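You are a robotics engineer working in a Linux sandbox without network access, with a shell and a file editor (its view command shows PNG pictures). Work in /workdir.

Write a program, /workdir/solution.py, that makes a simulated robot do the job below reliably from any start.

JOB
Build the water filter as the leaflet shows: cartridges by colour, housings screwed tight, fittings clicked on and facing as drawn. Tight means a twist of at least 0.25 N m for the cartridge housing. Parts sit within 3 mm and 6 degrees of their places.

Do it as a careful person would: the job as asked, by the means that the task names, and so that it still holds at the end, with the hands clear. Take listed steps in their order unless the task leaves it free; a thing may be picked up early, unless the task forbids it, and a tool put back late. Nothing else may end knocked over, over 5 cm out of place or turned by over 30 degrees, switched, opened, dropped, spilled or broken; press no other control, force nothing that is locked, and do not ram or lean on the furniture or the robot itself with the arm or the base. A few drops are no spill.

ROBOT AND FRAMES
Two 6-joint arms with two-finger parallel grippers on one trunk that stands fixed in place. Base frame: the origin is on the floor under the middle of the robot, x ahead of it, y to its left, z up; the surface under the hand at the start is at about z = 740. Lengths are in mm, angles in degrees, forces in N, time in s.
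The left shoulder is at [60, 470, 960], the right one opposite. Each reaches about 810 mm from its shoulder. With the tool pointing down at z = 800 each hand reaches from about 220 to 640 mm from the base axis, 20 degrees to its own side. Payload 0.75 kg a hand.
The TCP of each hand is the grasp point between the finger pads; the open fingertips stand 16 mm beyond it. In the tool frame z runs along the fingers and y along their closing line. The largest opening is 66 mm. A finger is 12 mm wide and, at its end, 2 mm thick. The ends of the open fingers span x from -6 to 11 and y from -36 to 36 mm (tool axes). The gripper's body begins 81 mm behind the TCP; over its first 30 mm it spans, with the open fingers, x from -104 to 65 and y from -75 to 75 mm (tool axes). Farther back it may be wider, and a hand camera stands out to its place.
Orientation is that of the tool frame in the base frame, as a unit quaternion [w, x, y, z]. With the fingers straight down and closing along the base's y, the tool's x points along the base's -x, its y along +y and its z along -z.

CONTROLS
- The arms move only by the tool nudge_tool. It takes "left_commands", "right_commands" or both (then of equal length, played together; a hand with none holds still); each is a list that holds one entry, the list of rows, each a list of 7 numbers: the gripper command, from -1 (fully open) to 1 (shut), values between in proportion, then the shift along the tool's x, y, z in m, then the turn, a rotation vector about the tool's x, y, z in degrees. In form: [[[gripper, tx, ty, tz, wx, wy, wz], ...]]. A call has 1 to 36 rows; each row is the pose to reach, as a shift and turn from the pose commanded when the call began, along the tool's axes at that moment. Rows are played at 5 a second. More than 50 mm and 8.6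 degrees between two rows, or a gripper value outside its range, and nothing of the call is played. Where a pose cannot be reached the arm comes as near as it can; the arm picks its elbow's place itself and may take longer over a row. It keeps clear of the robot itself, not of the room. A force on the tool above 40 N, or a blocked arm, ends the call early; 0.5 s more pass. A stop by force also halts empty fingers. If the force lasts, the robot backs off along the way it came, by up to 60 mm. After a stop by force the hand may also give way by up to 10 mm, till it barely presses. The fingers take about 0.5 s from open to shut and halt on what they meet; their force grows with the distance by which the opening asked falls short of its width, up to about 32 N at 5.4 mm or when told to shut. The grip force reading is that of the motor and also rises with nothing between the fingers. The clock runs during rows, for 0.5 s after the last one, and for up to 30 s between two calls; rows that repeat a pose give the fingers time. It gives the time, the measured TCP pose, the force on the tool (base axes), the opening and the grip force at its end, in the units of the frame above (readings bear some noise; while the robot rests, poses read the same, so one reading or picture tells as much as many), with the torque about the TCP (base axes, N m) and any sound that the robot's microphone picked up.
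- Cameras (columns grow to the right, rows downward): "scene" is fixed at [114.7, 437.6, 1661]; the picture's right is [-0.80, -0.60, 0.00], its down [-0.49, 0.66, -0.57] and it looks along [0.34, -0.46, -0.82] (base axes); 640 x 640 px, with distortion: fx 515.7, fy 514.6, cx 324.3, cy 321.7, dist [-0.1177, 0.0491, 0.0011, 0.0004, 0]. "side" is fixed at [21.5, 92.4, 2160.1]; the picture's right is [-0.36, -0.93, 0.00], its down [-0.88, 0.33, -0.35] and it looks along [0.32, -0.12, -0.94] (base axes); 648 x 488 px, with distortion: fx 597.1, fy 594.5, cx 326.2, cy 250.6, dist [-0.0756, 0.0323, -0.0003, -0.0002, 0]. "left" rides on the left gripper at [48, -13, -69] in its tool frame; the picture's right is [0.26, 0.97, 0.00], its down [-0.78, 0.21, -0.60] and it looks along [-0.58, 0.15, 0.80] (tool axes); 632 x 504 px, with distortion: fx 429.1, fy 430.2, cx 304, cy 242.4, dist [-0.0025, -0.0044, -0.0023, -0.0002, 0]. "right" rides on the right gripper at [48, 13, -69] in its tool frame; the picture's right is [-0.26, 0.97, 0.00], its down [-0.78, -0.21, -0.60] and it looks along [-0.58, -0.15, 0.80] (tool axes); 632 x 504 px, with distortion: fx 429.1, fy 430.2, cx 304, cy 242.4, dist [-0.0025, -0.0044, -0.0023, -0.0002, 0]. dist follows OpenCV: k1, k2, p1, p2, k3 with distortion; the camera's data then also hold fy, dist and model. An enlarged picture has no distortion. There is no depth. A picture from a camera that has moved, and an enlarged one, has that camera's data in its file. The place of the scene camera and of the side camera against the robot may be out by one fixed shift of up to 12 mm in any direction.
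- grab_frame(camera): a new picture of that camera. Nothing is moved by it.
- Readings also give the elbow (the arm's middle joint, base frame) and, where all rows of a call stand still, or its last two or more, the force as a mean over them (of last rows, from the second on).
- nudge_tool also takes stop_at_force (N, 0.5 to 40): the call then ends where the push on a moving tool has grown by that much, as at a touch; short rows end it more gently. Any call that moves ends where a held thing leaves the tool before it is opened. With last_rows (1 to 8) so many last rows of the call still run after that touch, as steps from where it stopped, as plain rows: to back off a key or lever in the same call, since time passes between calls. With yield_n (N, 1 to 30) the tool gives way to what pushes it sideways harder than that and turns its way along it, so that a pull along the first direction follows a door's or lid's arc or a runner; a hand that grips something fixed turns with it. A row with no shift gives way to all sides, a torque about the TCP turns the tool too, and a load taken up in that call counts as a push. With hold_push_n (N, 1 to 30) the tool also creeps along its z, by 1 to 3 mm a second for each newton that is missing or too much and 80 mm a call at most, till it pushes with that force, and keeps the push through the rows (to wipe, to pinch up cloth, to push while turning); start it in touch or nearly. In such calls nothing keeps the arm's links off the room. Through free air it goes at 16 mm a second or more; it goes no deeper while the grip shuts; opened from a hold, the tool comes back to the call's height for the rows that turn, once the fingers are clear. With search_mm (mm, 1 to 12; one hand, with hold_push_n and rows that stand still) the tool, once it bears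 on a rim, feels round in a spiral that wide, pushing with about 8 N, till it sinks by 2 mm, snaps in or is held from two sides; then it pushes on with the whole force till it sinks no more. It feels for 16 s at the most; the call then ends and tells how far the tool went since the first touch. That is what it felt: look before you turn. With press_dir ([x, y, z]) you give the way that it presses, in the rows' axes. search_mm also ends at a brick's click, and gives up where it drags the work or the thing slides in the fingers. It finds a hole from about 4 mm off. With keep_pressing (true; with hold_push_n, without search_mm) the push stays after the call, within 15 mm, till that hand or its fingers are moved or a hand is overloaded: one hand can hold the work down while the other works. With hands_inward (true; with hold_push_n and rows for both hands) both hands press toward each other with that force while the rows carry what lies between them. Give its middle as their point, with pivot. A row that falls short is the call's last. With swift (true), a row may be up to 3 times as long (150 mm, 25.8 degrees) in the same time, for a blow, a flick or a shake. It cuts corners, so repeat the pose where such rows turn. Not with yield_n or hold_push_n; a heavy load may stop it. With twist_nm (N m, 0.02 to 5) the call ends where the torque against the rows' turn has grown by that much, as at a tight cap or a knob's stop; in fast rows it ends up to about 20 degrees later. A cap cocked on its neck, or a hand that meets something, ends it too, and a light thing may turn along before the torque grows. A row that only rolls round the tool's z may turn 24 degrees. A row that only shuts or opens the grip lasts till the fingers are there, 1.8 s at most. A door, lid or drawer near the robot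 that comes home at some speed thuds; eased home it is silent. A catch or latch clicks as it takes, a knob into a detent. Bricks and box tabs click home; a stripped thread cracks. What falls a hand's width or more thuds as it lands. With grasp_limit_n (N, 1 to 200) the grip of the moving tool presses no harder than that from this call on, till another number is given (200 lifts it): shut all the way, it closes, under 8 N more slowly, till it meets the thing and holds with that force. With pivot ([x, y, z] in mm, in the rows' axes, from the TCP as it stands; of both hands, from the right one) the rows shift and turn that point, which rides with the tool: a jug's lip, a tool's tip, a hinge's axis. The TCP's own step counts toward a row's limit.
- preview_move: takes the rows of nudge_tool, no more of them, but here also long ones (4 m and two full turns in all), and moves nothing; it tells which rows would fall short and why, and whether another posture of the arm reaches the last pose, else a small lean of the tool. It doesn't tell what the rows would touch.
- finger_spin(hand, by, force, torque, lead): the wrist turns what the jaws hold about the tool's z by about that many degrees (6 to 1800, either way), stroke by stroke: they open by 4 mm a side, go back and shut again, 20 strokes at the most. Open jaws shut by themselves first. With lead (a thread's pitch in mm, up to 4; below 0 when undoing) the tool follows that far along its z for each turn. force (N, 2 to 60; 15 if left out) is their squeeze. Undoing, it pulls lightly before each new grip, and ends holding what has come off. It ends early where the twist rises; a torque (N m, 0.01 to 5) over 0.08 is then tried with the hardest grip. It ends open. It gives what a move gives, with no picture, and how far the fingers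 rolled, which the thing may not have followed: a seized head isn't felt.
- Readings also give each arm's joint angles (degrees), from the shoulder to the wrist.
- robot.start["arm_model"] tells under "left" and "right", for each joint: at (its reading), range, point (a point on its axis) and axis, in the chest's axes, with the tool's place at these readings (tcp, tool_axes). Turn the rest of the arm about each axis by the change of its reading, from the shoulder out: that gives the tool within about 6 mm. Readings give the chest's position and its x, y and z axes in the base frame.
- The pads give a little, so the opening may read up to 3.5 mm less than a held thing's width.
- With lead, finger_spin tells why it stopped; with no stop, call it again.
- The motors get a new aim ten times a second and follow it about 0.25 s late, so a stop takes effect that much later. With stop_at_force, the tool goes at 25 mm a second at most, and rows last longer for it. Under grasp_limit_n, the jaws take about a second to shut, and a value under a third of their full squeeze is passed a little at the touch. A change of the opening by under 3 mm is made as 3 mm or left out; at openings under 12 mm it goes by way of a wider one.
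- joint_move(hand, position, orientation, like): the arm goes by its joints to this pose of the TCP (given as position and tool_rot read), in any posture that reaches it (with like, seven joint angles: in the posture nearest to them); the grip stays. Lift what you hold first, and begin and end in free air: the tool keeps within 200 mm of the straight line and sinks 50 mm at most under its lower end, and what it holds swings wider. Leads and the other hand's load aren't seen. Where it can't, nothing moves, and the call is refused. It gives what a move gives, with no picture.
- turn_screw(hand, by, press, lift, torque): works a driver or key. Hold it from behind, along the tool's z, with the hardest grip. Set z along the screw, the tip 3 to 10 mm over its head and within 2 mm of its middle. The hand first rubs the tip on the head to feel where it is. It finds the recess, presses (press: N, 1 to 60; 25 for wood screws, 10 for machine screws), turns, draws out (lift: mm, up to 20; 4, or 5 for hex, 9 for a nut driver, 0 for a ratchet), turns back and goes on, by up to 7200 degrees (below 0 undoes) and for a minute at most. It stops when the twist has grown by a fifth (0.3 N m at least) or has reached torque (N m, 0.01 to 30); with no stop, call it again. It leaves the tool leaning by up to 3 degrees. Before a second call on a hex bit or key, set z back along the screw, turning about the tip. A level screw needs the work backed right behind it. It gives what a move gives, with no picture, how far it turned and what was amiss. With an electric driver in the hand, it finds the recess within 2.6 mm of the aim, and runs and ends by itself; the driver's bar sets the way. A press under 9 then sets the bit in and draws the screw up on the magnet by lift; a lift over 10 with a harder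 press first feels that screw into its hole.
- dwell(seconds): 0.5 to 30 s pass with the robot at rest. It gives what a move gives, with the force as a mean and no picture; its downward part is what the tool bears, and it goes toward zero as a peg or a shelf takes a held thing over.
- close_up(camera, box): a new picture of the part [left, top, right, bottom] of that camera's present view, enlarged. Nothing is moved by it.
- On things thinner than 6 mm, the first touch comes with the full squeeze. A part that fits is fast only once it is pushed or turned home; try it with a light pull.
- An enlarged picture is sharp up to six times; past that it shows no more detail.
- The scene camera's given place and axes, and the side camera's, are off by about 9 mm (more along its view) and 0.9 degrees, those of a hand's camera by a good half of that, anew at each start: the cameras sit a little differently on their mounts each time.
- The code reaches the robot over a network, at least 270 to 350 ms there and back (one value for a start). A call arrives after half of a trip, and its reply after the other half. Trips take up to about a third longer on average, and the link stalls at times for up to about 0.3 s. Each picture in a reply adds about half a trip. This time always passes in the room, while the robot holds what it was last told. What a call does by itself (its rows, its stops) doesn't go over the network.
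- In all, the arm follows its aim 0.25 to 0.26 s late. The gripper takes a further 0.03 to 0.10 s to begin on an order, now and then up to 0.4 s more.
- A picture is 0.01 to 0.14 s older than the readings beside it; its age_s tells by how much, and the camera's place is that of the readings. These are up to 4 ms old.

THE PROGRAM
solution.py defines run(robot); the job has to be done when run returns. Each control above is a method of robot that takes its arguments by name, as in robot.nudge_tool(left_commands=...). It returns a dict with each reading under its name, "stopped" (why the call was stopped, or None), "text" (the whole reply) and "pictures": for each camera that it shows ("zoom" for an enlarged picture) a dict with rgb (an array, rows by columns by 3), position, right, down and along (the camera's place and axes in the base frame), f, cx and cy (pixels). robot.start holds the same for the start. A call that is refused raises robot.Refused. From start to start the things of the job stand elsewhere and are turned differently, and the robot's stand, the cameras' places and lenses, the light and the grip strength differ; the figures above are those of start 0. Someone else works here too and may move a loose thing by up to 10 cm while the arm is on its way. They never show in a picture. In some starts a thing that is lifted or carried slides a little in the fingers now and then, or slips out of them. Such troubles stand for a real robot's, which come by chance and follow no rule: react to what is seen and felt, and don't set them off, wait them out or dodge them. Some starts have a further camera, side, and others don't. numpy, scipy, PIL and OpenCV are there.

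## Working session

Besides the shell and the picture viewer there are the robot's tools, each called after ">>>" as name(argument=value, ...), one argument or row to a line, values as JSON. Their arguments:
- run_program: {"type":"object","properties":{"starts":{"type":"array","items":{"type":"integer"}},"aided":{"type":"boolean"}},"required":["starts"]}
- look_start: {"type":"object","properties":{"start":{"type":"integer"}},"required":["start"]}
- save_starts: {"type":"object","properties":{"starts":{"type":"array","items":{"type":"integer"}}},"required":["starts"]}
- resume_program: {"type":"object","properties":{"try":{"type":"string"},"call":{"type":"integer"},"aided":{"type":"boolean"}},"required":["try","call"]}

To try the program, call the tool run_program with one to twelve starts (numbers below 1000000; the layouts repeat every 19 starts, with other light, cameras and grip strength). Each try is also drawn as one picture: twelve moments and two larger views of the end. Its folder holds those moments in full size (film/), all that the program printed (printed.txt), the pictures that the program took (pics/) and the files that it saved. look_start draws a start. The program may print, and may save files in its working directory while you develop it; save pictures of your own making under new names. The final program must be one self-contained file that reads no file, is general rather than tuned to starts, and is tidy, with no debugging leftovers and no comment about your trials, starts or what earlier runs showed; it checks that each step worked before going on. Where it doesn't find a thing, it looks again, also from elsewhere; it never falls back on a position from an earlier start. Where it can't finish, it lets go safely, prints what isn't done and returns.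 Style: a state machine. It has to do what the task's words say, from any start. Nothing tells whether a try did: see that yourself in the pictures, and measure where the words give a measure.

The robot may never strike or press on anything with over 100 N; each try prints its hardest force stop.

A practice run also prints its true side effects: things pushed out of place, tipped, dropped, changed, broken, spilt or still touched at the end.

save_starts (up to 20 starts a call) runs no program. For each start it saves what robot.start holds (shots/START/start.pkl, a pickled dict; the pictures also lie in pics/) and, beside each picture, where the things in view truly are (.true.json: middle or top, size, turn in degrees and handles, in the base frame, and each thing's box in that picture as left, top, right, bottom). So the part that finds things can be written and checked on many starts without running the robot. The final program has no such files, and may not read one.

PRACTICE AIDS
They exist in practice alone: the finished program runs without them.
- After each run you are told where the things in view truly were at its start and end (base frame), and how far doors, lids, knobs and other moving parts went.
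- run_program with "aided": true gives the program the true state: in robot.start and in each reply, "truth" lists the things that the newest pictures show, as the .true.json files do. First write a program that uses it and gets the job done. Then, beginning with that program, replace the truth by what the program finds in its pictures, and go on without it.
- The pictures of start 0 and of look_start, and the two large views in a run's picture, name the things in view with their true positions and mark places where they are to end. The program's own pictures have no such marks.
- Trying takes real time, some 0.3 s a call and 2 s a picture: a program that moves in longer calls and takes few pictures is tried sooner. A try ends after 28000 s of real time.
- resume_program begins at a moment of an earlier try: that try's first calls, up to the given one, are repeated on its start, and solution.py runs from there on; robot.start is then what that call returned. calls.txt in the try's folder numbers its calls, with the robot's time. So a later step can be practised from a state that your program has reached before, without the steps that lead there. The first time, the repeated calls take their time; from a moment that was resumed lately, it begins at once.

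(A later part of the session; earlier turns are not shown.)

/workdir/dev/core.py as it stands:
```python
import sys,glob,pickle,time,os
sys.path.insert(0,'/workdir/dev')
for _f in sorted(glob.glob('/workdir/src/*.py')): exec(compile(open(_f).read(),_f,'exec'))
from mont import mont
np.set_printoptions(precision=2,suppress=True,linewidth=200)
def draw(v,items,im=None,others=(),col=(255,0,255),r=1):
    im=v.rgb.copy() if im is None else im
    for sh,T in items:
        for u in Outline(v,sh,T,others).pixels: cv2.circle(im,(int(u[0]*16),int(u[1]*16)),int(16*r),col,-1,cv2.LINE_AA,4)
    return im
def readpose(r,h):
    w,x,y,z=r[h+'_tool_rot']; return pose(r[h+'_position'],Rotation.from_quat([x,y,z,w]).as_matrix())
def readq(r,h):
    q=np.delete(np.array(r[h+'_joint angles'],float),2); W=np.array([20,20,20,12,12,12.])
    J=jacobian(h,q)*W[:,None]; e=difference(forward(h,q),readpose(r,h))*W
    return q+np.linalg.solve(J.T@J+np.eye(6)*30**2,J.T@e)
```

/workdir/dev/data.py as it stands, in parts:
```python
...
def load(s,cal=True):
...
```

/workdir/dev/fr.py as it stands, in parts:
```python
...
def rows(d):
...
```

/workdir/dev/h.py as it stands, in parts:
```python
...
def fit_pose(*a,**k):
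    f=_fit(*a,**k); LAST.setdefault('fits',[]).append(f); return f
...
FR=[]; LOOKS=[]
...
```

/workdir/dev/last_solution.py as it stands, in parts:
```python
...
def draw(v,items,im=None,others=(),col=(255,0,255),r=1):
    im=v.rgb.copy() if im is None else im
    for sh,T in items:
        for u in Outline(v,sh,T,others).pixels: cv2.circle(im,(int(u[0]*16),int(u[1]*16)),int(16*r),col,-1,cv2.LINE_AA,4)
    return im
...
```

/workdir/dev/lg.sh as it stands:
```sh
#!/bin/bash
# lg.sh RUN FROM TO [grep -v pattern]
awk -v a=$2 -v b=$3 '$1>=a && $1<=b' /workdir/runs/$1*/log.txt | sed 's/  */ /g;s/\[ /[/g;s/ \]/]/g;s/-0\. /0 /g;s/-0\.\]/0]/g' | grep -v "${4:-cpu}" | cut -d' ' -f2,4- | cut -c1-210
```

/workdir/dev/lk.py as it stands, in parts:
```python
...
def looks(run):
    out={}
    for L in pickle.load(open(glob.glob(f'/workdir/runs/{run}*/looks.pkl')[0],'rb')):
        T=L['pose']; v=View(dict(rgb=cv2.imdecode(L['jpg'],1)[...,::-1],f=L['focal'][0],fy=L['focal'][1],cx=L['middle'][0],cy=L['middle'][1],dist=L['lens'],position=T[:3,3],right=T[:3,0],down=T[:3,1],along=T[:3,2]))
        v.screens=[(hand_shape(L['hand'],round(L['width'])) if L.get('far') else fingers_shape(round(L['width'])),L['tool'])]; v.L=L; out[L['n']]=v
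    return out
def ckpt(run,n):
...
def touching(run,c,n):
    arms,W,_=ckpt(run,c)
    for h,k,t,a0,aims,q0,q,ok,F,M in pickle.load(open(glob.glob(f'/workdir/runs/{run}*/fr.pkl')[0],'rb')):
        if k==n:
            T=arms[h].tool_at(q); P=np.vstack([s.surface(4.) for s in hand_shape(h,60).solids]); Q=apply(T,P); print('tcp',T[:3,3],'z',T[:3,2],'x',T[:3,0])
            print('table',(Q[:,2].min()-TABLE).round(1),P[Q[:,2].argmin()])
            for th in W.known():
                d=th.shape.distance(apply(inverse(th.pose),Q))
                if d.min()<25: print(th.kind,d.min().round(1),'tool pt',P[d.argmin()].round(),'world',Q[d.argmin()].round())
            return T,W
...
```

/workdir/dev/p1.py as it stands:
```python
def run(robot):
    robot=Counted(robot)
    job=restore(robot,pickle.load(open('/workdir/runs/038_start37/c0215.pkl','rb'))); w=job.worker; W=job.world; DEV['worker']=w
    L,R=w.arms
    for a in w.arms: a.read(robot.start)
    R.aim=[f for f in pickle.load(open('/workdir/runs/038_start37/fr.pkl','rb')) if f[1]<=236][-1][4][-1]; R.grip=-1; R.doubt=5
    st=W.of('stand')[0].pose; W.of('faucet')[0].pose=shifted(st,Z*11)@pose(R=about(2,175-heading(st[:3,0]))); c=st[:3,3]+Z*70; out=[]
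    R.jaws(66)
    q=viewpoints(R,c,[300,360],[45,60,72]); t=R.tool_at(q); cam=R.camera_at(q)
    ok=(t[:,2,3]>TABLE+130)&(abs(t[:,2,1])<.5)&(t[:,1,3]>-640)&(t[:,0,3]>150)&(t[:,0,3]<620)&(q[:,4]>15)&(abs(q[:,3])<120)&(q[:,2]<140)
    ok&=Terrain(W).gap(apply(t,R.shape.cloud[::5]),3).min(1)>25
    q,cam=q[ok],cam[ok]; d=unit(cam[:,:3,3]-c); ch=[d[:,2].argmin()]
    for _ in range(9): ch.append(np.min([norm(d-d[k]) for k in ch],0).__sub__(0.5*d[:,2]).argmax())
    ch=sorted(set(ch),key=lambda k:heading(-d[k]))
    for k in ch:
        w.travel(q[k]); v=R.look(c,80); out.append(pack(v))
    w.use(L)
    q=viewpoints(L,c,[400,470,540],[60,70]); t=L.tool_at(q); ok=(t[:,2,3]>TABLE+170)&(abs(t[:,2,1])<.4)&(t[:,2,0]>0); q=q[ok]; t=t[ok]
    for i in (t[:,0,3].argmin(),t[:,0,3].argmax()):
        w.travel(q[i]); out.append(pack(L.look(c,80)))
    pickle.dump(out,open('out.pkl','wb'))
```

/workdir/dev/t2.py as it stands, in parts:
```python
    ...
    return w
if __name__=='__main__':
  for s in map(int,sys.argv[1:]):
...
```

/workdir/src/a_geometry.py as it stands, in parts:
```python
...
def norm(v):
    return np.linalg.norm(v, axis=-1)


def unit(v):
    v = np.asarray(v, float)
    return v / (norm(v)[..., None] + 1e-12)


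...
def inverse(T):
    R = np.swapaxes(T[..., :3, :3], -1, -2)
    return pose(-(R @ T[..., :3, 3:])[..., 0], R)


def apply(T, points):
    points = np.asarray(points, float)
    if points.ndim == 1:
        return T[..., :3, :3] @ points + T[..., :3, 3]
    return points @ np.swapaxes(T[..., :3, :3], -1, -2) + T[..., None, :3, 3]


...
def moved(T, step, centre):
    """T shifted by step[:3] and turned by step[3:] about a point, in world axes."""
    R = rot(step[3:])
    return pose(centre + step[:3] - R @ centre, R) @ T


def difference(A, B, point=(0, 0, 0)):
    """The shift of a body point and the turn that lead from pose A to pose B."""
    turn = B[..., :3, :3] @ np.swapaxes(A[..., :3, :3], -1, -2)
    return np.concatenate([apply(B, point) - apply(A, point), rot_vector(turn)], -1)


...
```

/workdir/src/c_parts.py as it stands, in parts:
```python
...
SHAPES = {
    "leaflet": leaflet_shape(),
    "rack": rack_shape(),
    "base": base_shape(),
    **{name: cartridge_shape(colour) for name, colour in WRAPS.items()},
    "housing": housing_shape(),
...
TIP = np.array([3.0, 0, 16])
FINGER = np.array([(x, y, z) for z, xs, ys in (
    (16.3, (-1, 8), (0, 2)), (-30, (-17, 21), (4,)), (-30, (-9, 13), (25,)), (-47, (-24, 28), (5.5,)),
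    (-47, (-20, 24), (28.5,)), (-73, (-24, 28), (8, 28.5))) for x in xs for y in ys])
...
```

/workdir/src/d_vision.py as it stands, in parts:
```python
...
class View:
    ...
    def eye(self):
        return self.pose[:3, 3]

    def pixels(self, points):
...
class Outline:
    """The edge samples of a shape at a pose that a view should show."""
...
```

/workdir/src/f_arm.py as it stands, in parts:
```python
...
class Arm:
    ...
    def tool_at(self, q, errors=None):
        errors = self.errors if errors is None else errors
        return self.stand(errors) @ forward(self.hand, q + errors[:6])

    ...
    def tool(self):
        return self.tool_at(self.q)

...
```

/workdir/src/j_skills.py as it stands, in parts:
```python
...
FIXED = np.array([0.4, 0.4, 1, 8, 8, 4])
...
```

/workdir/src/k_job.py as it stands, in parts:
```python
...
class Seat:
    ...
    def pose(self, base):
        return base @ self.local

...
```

View /workdir/v/m.png

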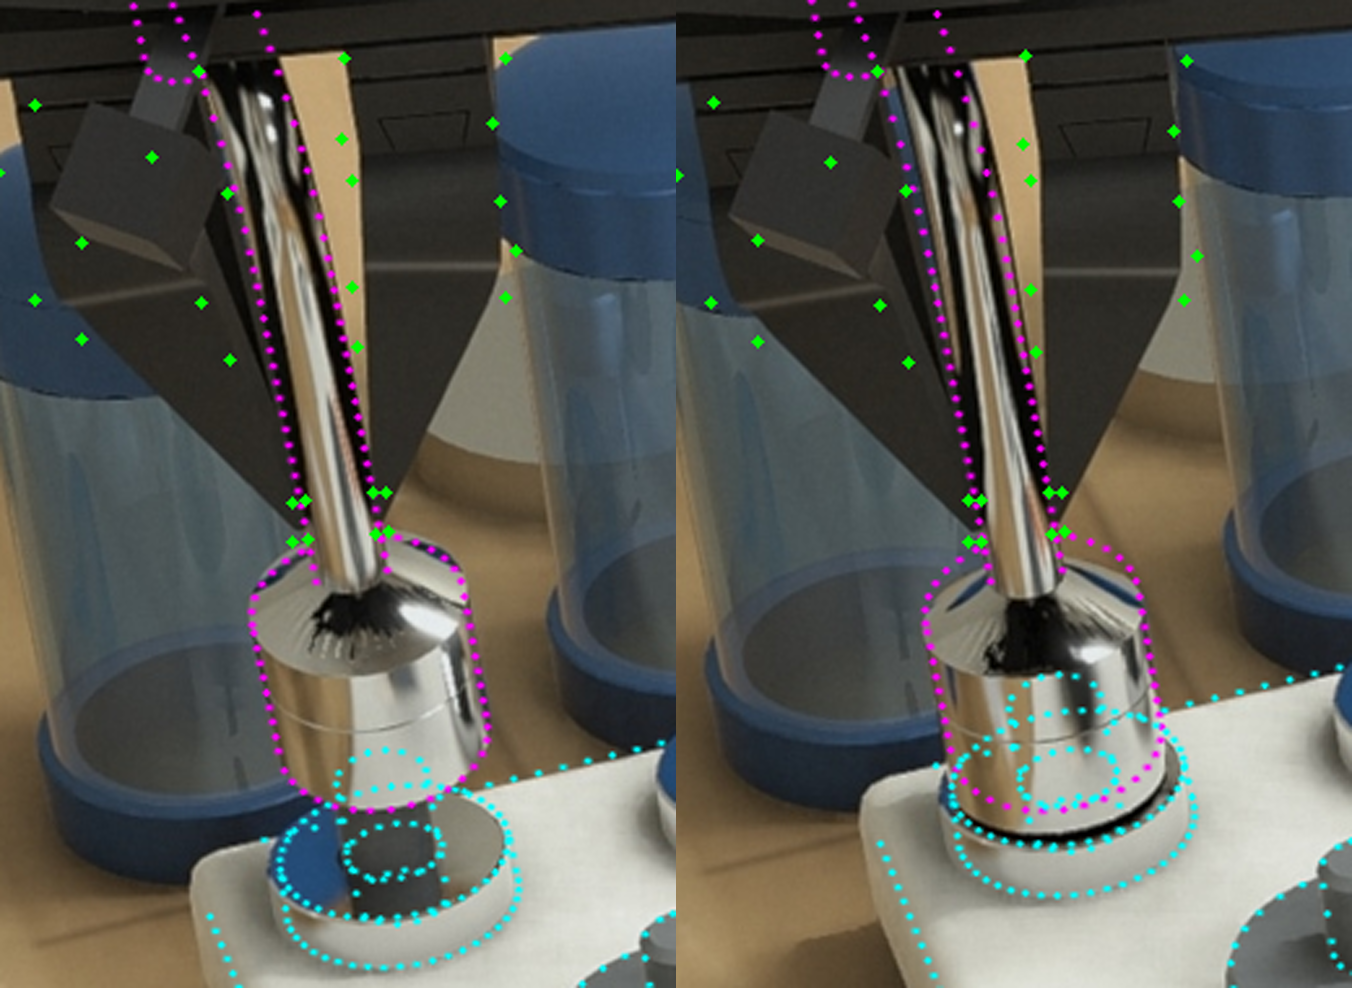

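```bash
cd /workdir/dev && cat > t8.py <<'E'
from t7 import *
sh=SHAPES['faucet']; rows=[]
for run,a,b in (('041_start34',125,135),('041_start37',105,111),('041_start37',228,238),('041_start33',132,143)):
    V=looks(run); ns=[n for n in V if a<=n<=b and V[n].L['load'] and V[n].L.get('far')]
    L=V[ns[0]].L; gripped=inverse(L['load'][1])@L['tool']; ims=[]
    for n in (ns[0],ns[-1]):
        v=V[n]; L=v.L; A=L['tool']@inverse(gripped); im=v.rgb.copy(); v.screens=[]
        draw(v,[(sh,A)],im,r=.7)
        for u in v.pixels(apply(L['tool'],np.vstack([(FINGER[:4]+Y*5)*[1,s,1] for s in (1,-1)]))): cv2.circle(im,tuple(u.round().astype(int).tolist()),1,(0,255,0),-1)
        c=v.pixels(apply(A,[20,0,60.])).astype(int); im=np.pad(im,((200,200),(200,200),(0,0))); ims.append(cv2.resize(im[c[1]+10:c[1]+390,c[0]+35:c[0]+365],None,fx=1.45,fy=1.45,interpolation=cv2.INTER_CUBIC))
    rows.append(np.vstack(ims))
cv2.imwrite('../v/m.png',np.hstack(rows)[...,::-1])
E
python3 t8.py
```

```text
(no output)
```

View /workdir/v/m.png

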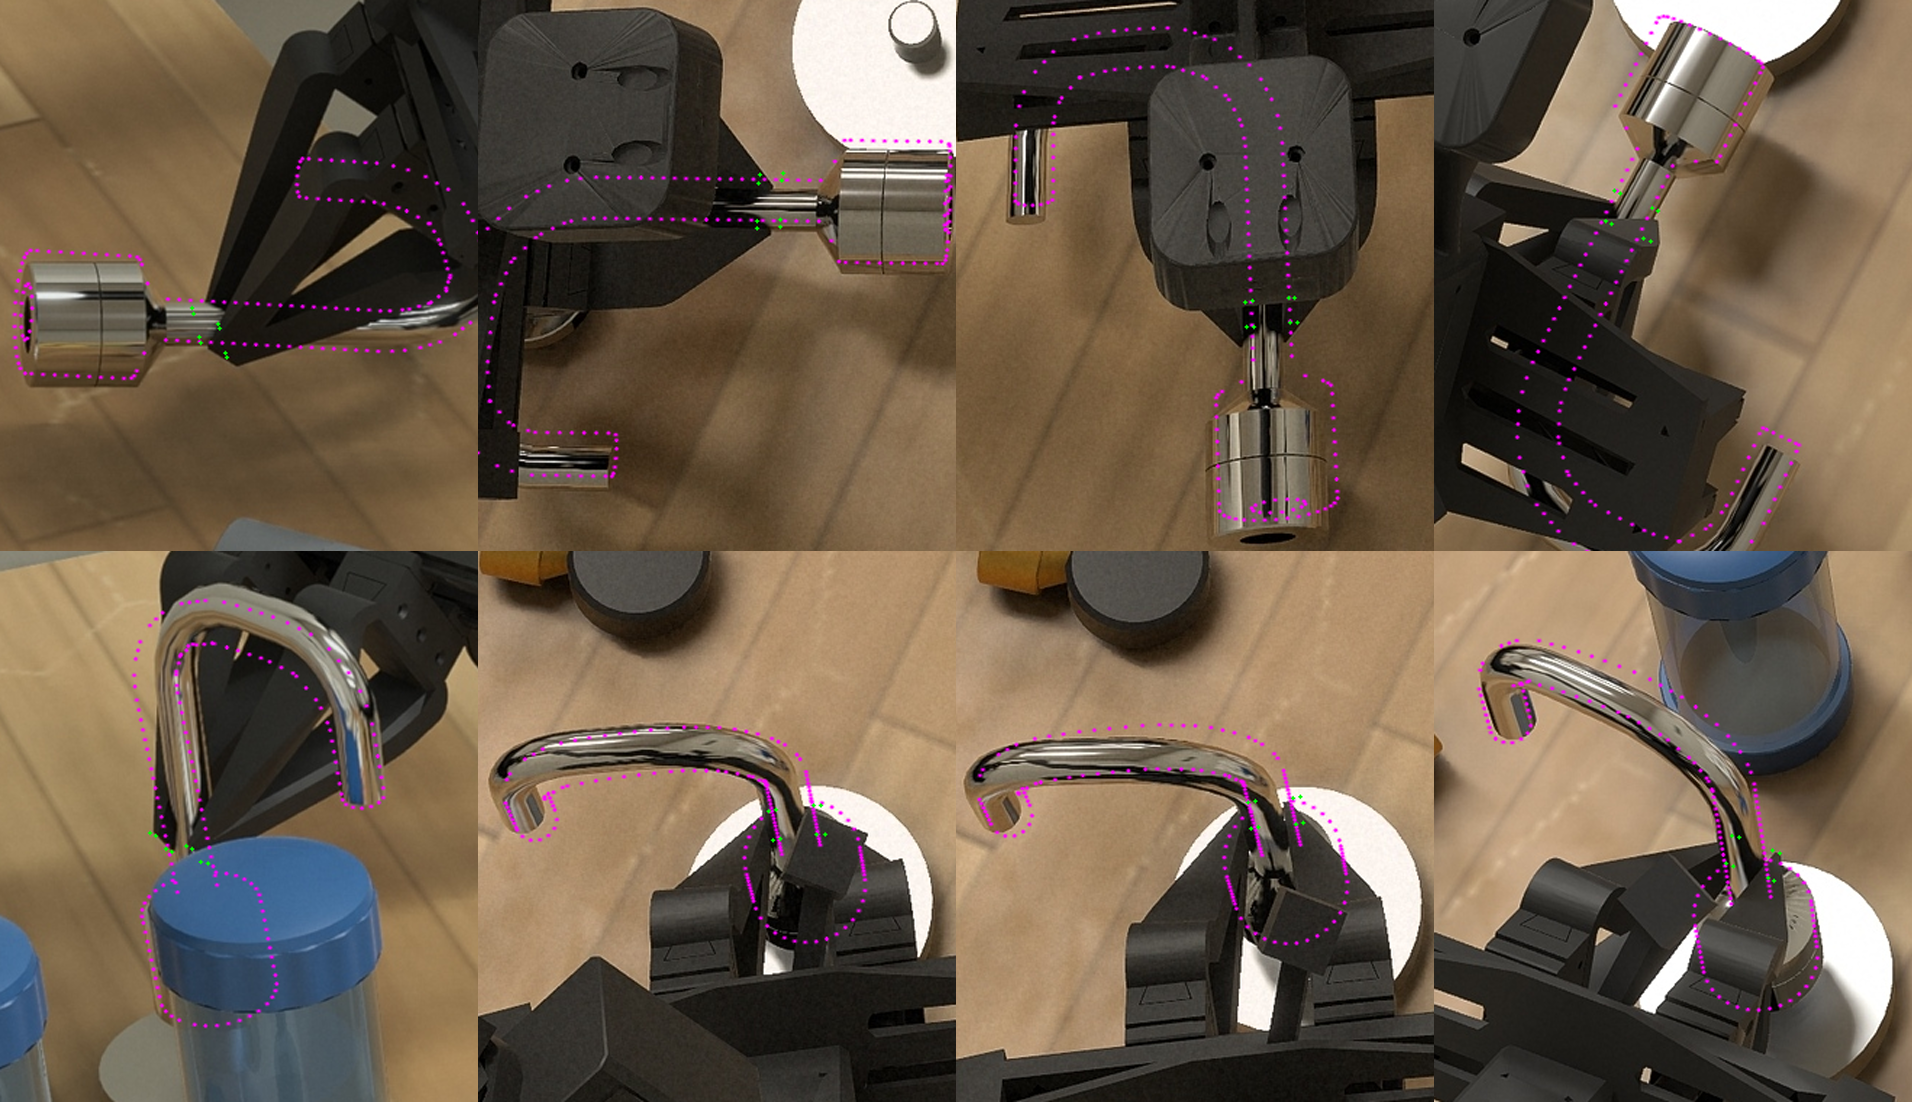

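```bash
cd /workdir/dev && grep -h "TRANSFER faucet\|MISHAP" ../runs/038_start37/log.txt ../runs/038_start46/log.txt | cut -c1-140; cat > t8.py <<'E'
from lk import *
sh=SHAPES['faucet']; ims=[]
for run in ('038_start37','038_start46'):
    V=looks(run); last=-99
    for n,v in V.items():
        if v.L['load'] and v.L['load'][0]=='faucet':
            if V.get(prev) is None or not V[prev].L['load']: first=n; gripped=inverse(v.L['load'][1])@v.L['tool']; k=0
            k+=1
            if k==3:
                im=draw(v,[(sh,v.L['tool']@inverse(gripped))],r=.8); cv2.putText(im,f'{run} {n}',(5,20),0,.6,(255,255,0)); ims.append(im)
        prev=n
print(len(ims)); ims=ims[:6]+[ims[0]*0]*(6-len(ims))
cv2.imwrite('../v/m.png',np.vstack([np.hstack(ims[:3]),np.hstack(ims[3:])])[...,::-1])
E
python3 t8.py
```

```text
  92   234 TRANSFER faucet right from [ 412. -444.  754.] tilt 89 lean 40 w 10.8 -> STAND [ 425. -346.  750.] tilt 0 lean 50 cost 8.6
 164   386 MISHAP set_down the faucet does not go on
 215   493 TRANSFER faucet right from [ 466. -532.  752.] tilt 98 lean 38 w 10.8 -> STAND [ 425. -346.  750.] tilt 0 lean 60 cost 8.6
 236   538 MISHAP set_down the faucet is not where it was
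 317   768 MISHAP search the faucet is not found
 417  1030 MISHAP search the faucet is not found
 125   297 TRANSFER faucet right from [ 344. -304.  757.] tilt 100 lean 40 w 10.8 -> STAND [ 382. -314.  750.] tilt 0 lean 60 cost 8.9
 197   420 MISHAP set_down the faucet does not go on
 207   440 TRANSFER faucet right from [ 348. -536.  756.] tilt 99 lean 44 w 10.8 -> STAND [ 382. -314.  750.] tilt 0 lean 60 cost 9.4
 275   548 MISHAP set_down the faucet does not go on
 285   567 TRANSFER faucet right from [ 349. -528.  756.] tilt 100 lean 27 w 10.8 -> STAND [ 382. -314.  750.] tilt 0 lean 80 cost 12.9
 314   636 TRANSFER faucet right from [ 339. -357.  763.] tilt 96 lean 36 w 10.8 -> SEAT [ 518. -155.  779.] tilt 0 lean 60 cost 2.3
 317   642 MISHAP pick the faucet is not where it was
 395   856 MISHAP search the faucet is not found
5
```

View /workdir/v/m.png

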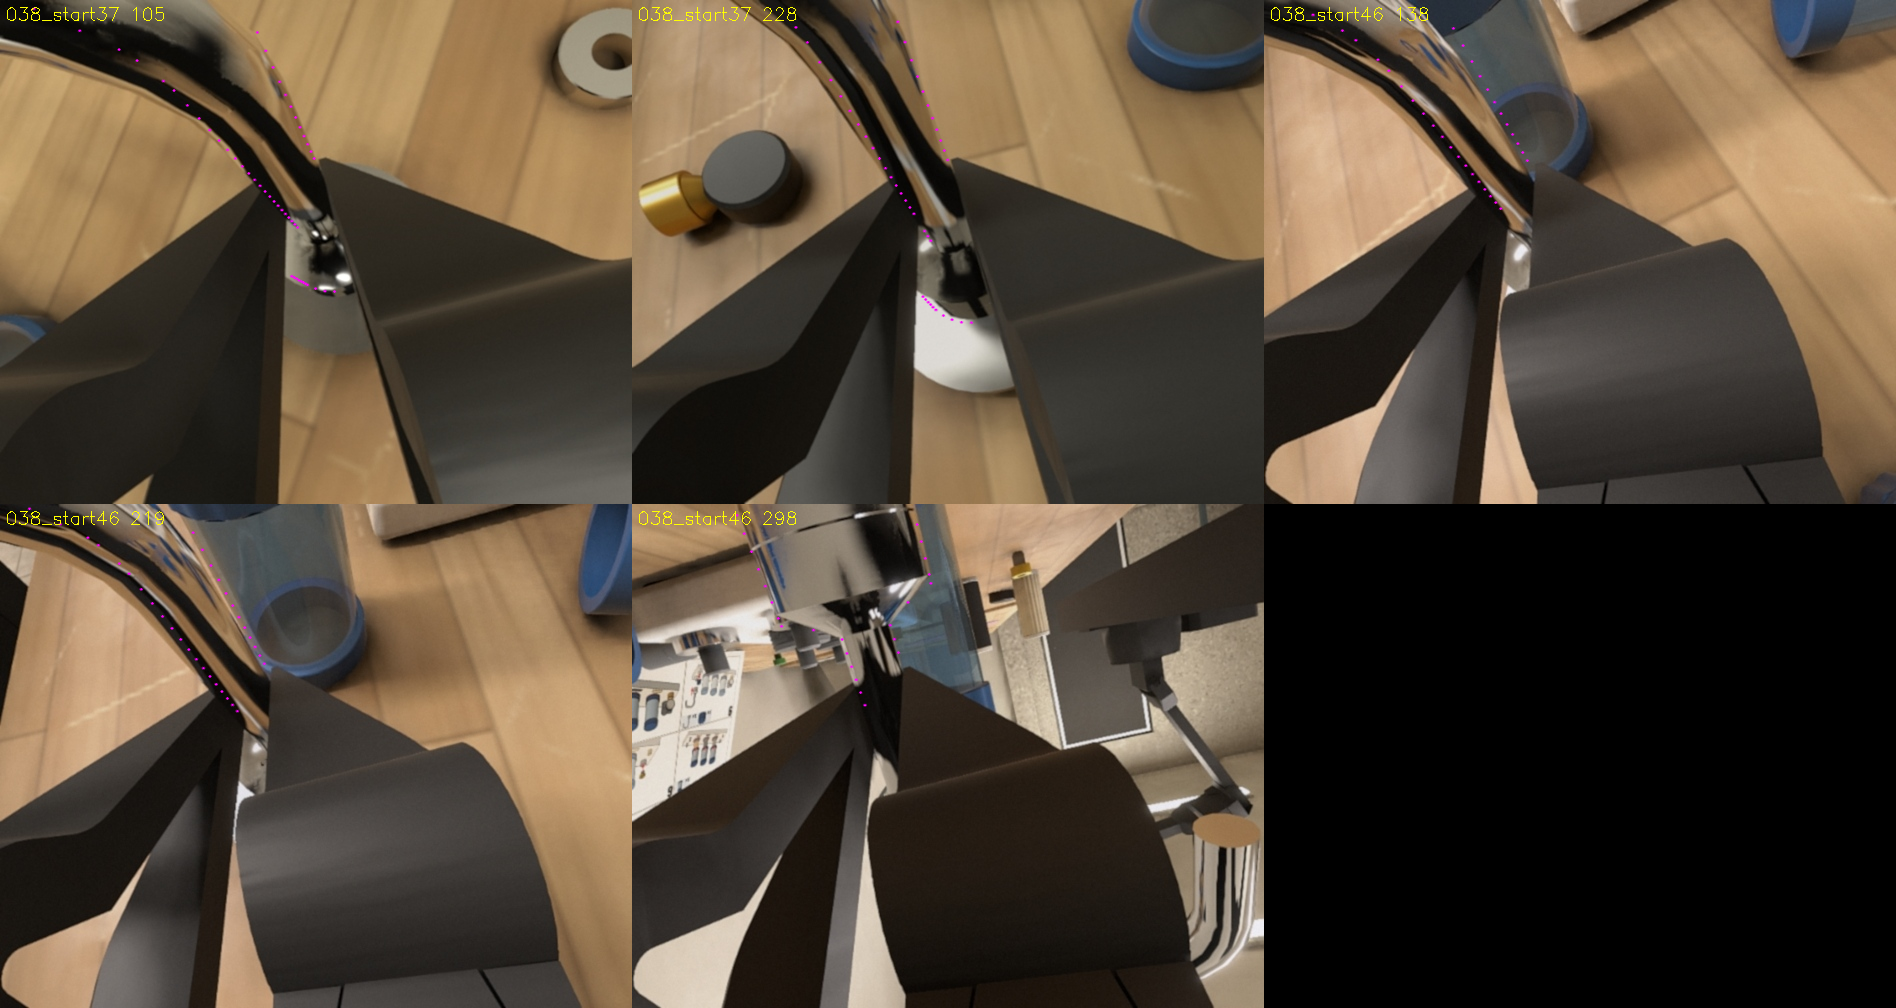

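```bash
cd /workdir/dev && cat > t7.py <<'E'
from lk import *
_g=Outline.gradient
def flat(self,centre):
    G=_g(self,centre); ray=unit(centre-self.view.eye); G[:,:3]-=(G[:,:3]@ray)[:,None]*ray; return G
Outline.gradient=flat
sh=SHAPES['faucet']
def est(v,tool,hold,gripped,oth,S,pen):
    A=tool@inverse(gripped); piv=apply(gripped,TIP*.75)
    st=[tool@inverse(hold)]+[moved(A,np.r_[d,r],apply(A,piv)) for d in (np.zeros(3),*(v.pose[:3,:2].T*3),*(-v.pose[:3,:2].T*3)) for r in [np.zeros(3),*(np.eye(3)*6),*(-np.eye(3)*6)]]
    return max((fit_pose([v],sh,T,S,oth,anchor=A,pivot=piv,reach=4) for T in st),key=lambda f:f.quality-pen*norm(difference(A,f.pose,piv)))
def replay(run,a,b,bottom,host):
    V=looks(run); FR={f[1]:f for f in pickle.load(open(glob.glob(f'/workdir/runs/{run}*/fr.pkl')[0],'rb'))}
    arm=ckpt(run,72)[0]['right']
    ns=[n for n in V if a<=n<=b and V[n].L['load'] and V[n].L.get('far')]
    L=V[ns[0]].L; gripped=inverse(L['load'][1])@L['tool']; tb=arm.tool_at(FR[bottom][6])
    for S,pen in ((np.r_[[1.]*3,[.1]*3],.01),(np.r_[[1.]*3,[.5]*3],.01)):
      hold=gripped; out=''
      for n in ns[1:][-2:]:
        v=V[n]; L=v.L; oth=[(SHAPES[k],P) for k,P in L['things'] if P is not None]; H=dict(L['things'])[host]
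        hf=fit_pose([v],SHAPES[host],H,FIXED,[o for o in oth if o[1] is not H]+[(sh,L['load'][1])],reach=5); loc=pose([152,30,39] if host=='base' else Z*10.4)
        f=est(v,L['tool'],hold,gripped,oth,S,pen); hold=inverse(f.pose)@L['tool']
        out+=f' | {n} q{f.quality:.2f} s{f.seen:.2f} {difference(hf.pose@loc,tb@inverse(hold))[:5].round(1)}'
      print(run[-2:],host,out)
    print('    gripped',difference(H@loc,tb@inverse(gripped))[:5].round(1),'host shift',difference(H,hf.pose)[:3].round(1),'ray',unit(v.eye-H[:3,3]))
if __name__=='__main__':
  for a in (('041_start34',125,143,148,'stand'),('041_start34',160,176,179,'base'),('041_start46',134,141,146,'stand'),('041_start46',157,175,179,'base'),('041_start46',157,189,193,'base'),('041_start37',105,111,115,'stand'),('041_start37',228,246,250,'stand'),('041_start33',132,150,154,'stand')): replay(*a)
E
cd ..; dev/lg.sh 041_start33 141 162 "host\|rel\|bring" | cut -c1-100; cd dev; time python3 t7.py
```

```text
141 load faucet q0.43/0.73 s0.75 [3. -1.9 0.8 2.3 0. -3.2] w 9.9
143 load faucet q0.76 s0.72 [0.2 -0.6 -0.2 0. 0. -0.1] w 9.9
145 lower 14.0 F0.0 [-0.3 0. 14.6 0 -0.1 -0.1] F [-4.5 0.5 1.4] w 9.9
146 lower 8.5 F0.0 [-0.1 0.4 8.6 0.1 -0.1 -0.1] F [-5.1 -1.1 1.8] w 9.9
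147 lower 3.0 F0.0 [0.3 0.6 5. 0.1 -0.1 -0.2] F [-7.4 -1.2 7.] w 9.9
148 lower -2.0 F0.0 [2.6 1.4 4.4 0.5 -0.5 0.] F [-10.1 -1.5 12.7] w 9.9
150 load faucet q0.77 s0.72 [-0.1 -0.7 0 -0.7 0.1 -0.6] w 9.9
152 lower 11.4 F0.0 [-1.3 0.6 11.5 0.1 0. 0.1] F [-0.2 0.6 1.8] w 9.9
153 lower 5.9 F0.0 [-0.3 0 6.9 -0.1 0.1 -0.2] F [-5.4 -0.2 3.1] w 9.9
154 lower 0.4 F0.0 [0.8 0.3 4.9 0.1 0. -0.2] F [-9.2 -0.8 7.1] w 9.9
156 load faucet q0.76 s0.71 [-0.1 -0.5 0 -0.2 -0.1 -0.1] w 9.9
158 lower 11.7 F0.0 [-0.4 0. 12.6 0.1 0. -0.2] F [0.2 0.4 1.6] w 9.9
159 lower 6.2 F0.0 [0.7 0 7.8 0.1 0.1 0.] F [-6.7 0.7 2.1] w 9.9
160 lower 0.7 F0.0 [0.8 0.4 4.9 0.3 -0.2 -0.3] F [-3.2 -0.2 7.1] w 9.9
162 load faucet q0.76 s0.72 [0.2 -0.1 0.1 -0.1 -0.2 0.] w 9.9
34 stand  | 139 q0.66 s0.65 [ 3.7  3.   2.5 -1.8 -0.6] | 143 q0.65 s0.64 [ 2.4  1.9  2.7 -0.4  1.5]
34 stand  | 139 q0.59 s0.67 [ 3.   0.9  1.9 -0.6  3.5] | 143 q0.60 s0.64 [2.1 1.  3.  1.  3.1]
    gripped [3.2 0.9 1.1 0.5 5.8] host shift [ 1.1  1.3 -0.9] ray [0.18 0.83 0.53]
34 base  | 172 q0.82 s0.52 [-0.2 -9.   1.2 -8.2  1.1] | 176 q0.84 s0.50 [-0.7 -9.2  1.2 -8.5  1.5]
34 base  | 172 q0.83 s0.52 [-0.2 -9.1  1.2 -8.4  1.1] | 176 q0.84 s0.50 [-0.8 -9.1  1.3 -8.4  1.6]
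    gripped [-0.9 -9.2  0.6 -8.2  1.8] host shift [ 0.4  0.1 -0.1] ray [0.17 0.73 0.66]Traceback (most recent call last):
  File "/workdir/dev/t7.py", line 26, in <module>
    for a in (('041_start34',125,143,148,'stand'),('041_start34',160,176,179,'base'),('041_start46',134,141,146,'stand'),('041_start46',157,175,179,'base'),('041_start46',157,189,193,'base'),('041_start37',105,111,115,'stand'),('041_start37',228,246,250,'stand'),('041_start33',132,150,154,'stand')): replay(*a)
                                                                                                                                                                                                                                                                                                             ~~~~~~^^^^
  File "/workdir/dev/t7.py", line 13, in replay
    arm=ckpt(run,72)[0]['right']
        ~~~~^^^^^^^^
  File "/workdir/dev/lk.py", line 9, in ckpt
    d=pickle.load(open(glob.glob(f'/workdir/runs/{run}*/c{n:04d}.pkl')[0],'rb')); arms={}
                       ~~~~~~~~~~~~~~~~~~~~~~~~~~~~~~~~~~~~~~~~~~~~~~~^^^
IndexError: list index out of range

real	0m9.494s
user	0m9.524s
sys	0m0.100s
```

```bash
cd /workdir/dev && sed -i "s/arm=ckpt(run,72)\[0\]/arm=ckpt(run,int(sorted(glob.glob(f'\/workdir\/runs\/{run}*\/c0*.pkl'))[0][-8:-4]))[0]/; s/('041_start33',132,150,154,'stand')/('041_start33',132,143,147,'stand')/; s/('041_start34',160,176,179,'base'),//" t7.py && time python3 t7.py
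```

```text
34 stand  | 139 q0.66 s0.65 [ 3.7  3.   2.5 -1.8 -0.6] | 143 q0.65 s0.64 [ 2.4  1.9  2.7 -0.4  1.5]
34 stand  | 139 q0.59 s0.67 [ 3.   0.9  1.9 -0.6  3.5] | 143 q0.60 s0.64 [2.1 1.  3.  1.  3.1]
    gripped [3.2 0.9 1.1 0.5 5.8] host shift [ 1.1  1.3 -0.9] ray [0.18 0.83 0.53]
46 stand  | 139 q0.84 s0.82 [-0.4 -0.2  0.3 -0.2  0.5] | 141 q0.83 s0.75 [0.9 0.4 0.2 0.7 0.7]
46 stand  | 139 q0.83 s0.82 [-0.4 -0.2  0.2 -0.2  0.5] | 141 q0.81 s0.75 [ 0.7 -0.1  0.   0.2  0.3]
    gripped [ 1.   1.1 -0.9  0.7 -1.1] host shift [ 0.4  1.9 -1.2] ray [0.3  0.77 0.56]
46 base  | 170 q0.81 s0.44 [ 1.3  0.   1.7 -0.5 -1.4] | 175 q0.77 s0.43 [ 0.9 -2.5  2.3 -2.7 -0.5]
46 base  | 170 q0.80 s0.46 [0.9 0.5 1.8 0.4 0.2] | 175 q0.83 s0.45 [ 1.1 -1.2  2.8 -0.7 -0. ]
    gripped [ 1.   1.   1.1  0.5 -1. ] host shift [ 0.2  0.2 -0.1] ray [0.27 0.67 0.69]
46 base  | 185 q0.79 s0.44 [-0.1 -1.6  3.2 -2.1 -1.4] | 189 q0.82 s0.46 [-0.7 -0.4  2.7 -0.8  0.5]
46 base  | 185 q0.80 s0.46 [-0.2 -1.1  3.3 -1.   0.1] | 189 q0.82 s0.46 [ 0.  -0.5  2.7 -0.7 -0.1]
    gripped [-0.3 -0.2  2.2 -0.7 -1.1] host shift [ 0.2  0.2 -0.1] ray [0.27 0.67 0.69]
37 stand  | 109 q0.73 s0.54 [ 1.5  0.6  3.2  2.2 -1.2] | 111 q0.76 s0.57 [ 1.1  0.9  3.1  1.6 -0.6]
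37 stand  | 109 q0.72 s0.53 [ 0.   0.2  3.3  0.7 -1.2] | 111 q0.76 s0.57 [ 0.4  0.3  3.1  0.6 -0.9]
    gripped [ 1.  -2.1  2.5 -1.4 -0.7] host shift [-0.1 -2.7 -0.3] ray [ 0.19 -0.23  0.95]
37 stand  | 242 q0.68 s0.61 [2.1 5.1 0.1 3.2 1.6] | 246 q0.72 s0.63 [-3.8  4.7  0.5  1.6  1.6]
37 stand  | 242 q0.54 s0.63 [ 0.1  1.7  0.   0.2 -1.1] | 246 q0.59 s0.63 [-3.1  1.3  0.3  1.1 -2.1]
    gripped [-1.9  0.7  0.3  0.6 -2.9] host shift [ 0.2 -2.  -0.2] ray [ 0.19 -0.23  0.95]
33 stand  | 141 q0.72 s0.74 [ 0.   1.2  1.2 -1.6  0.8] | 143 q0.75 s0.71 [-0.8  2.   1.4  0.3  0. ]
33 stand  | 141 q0.62 s0.75 [ 0.8  0.1  1.4  3.  -3.1] | 143 q0.66 s0.72 [ 0.8 -0.3  1.1  2.4 -3.1]
    gripped [ 0.7 -1.9  1.5  1.2 -5.7] host shift [ 1.3 -1.  -0.3] ray [ 0.26 -0.3   0.92]
real	0m26.908s
user	0m26.998s
sys	0m0.064s
```

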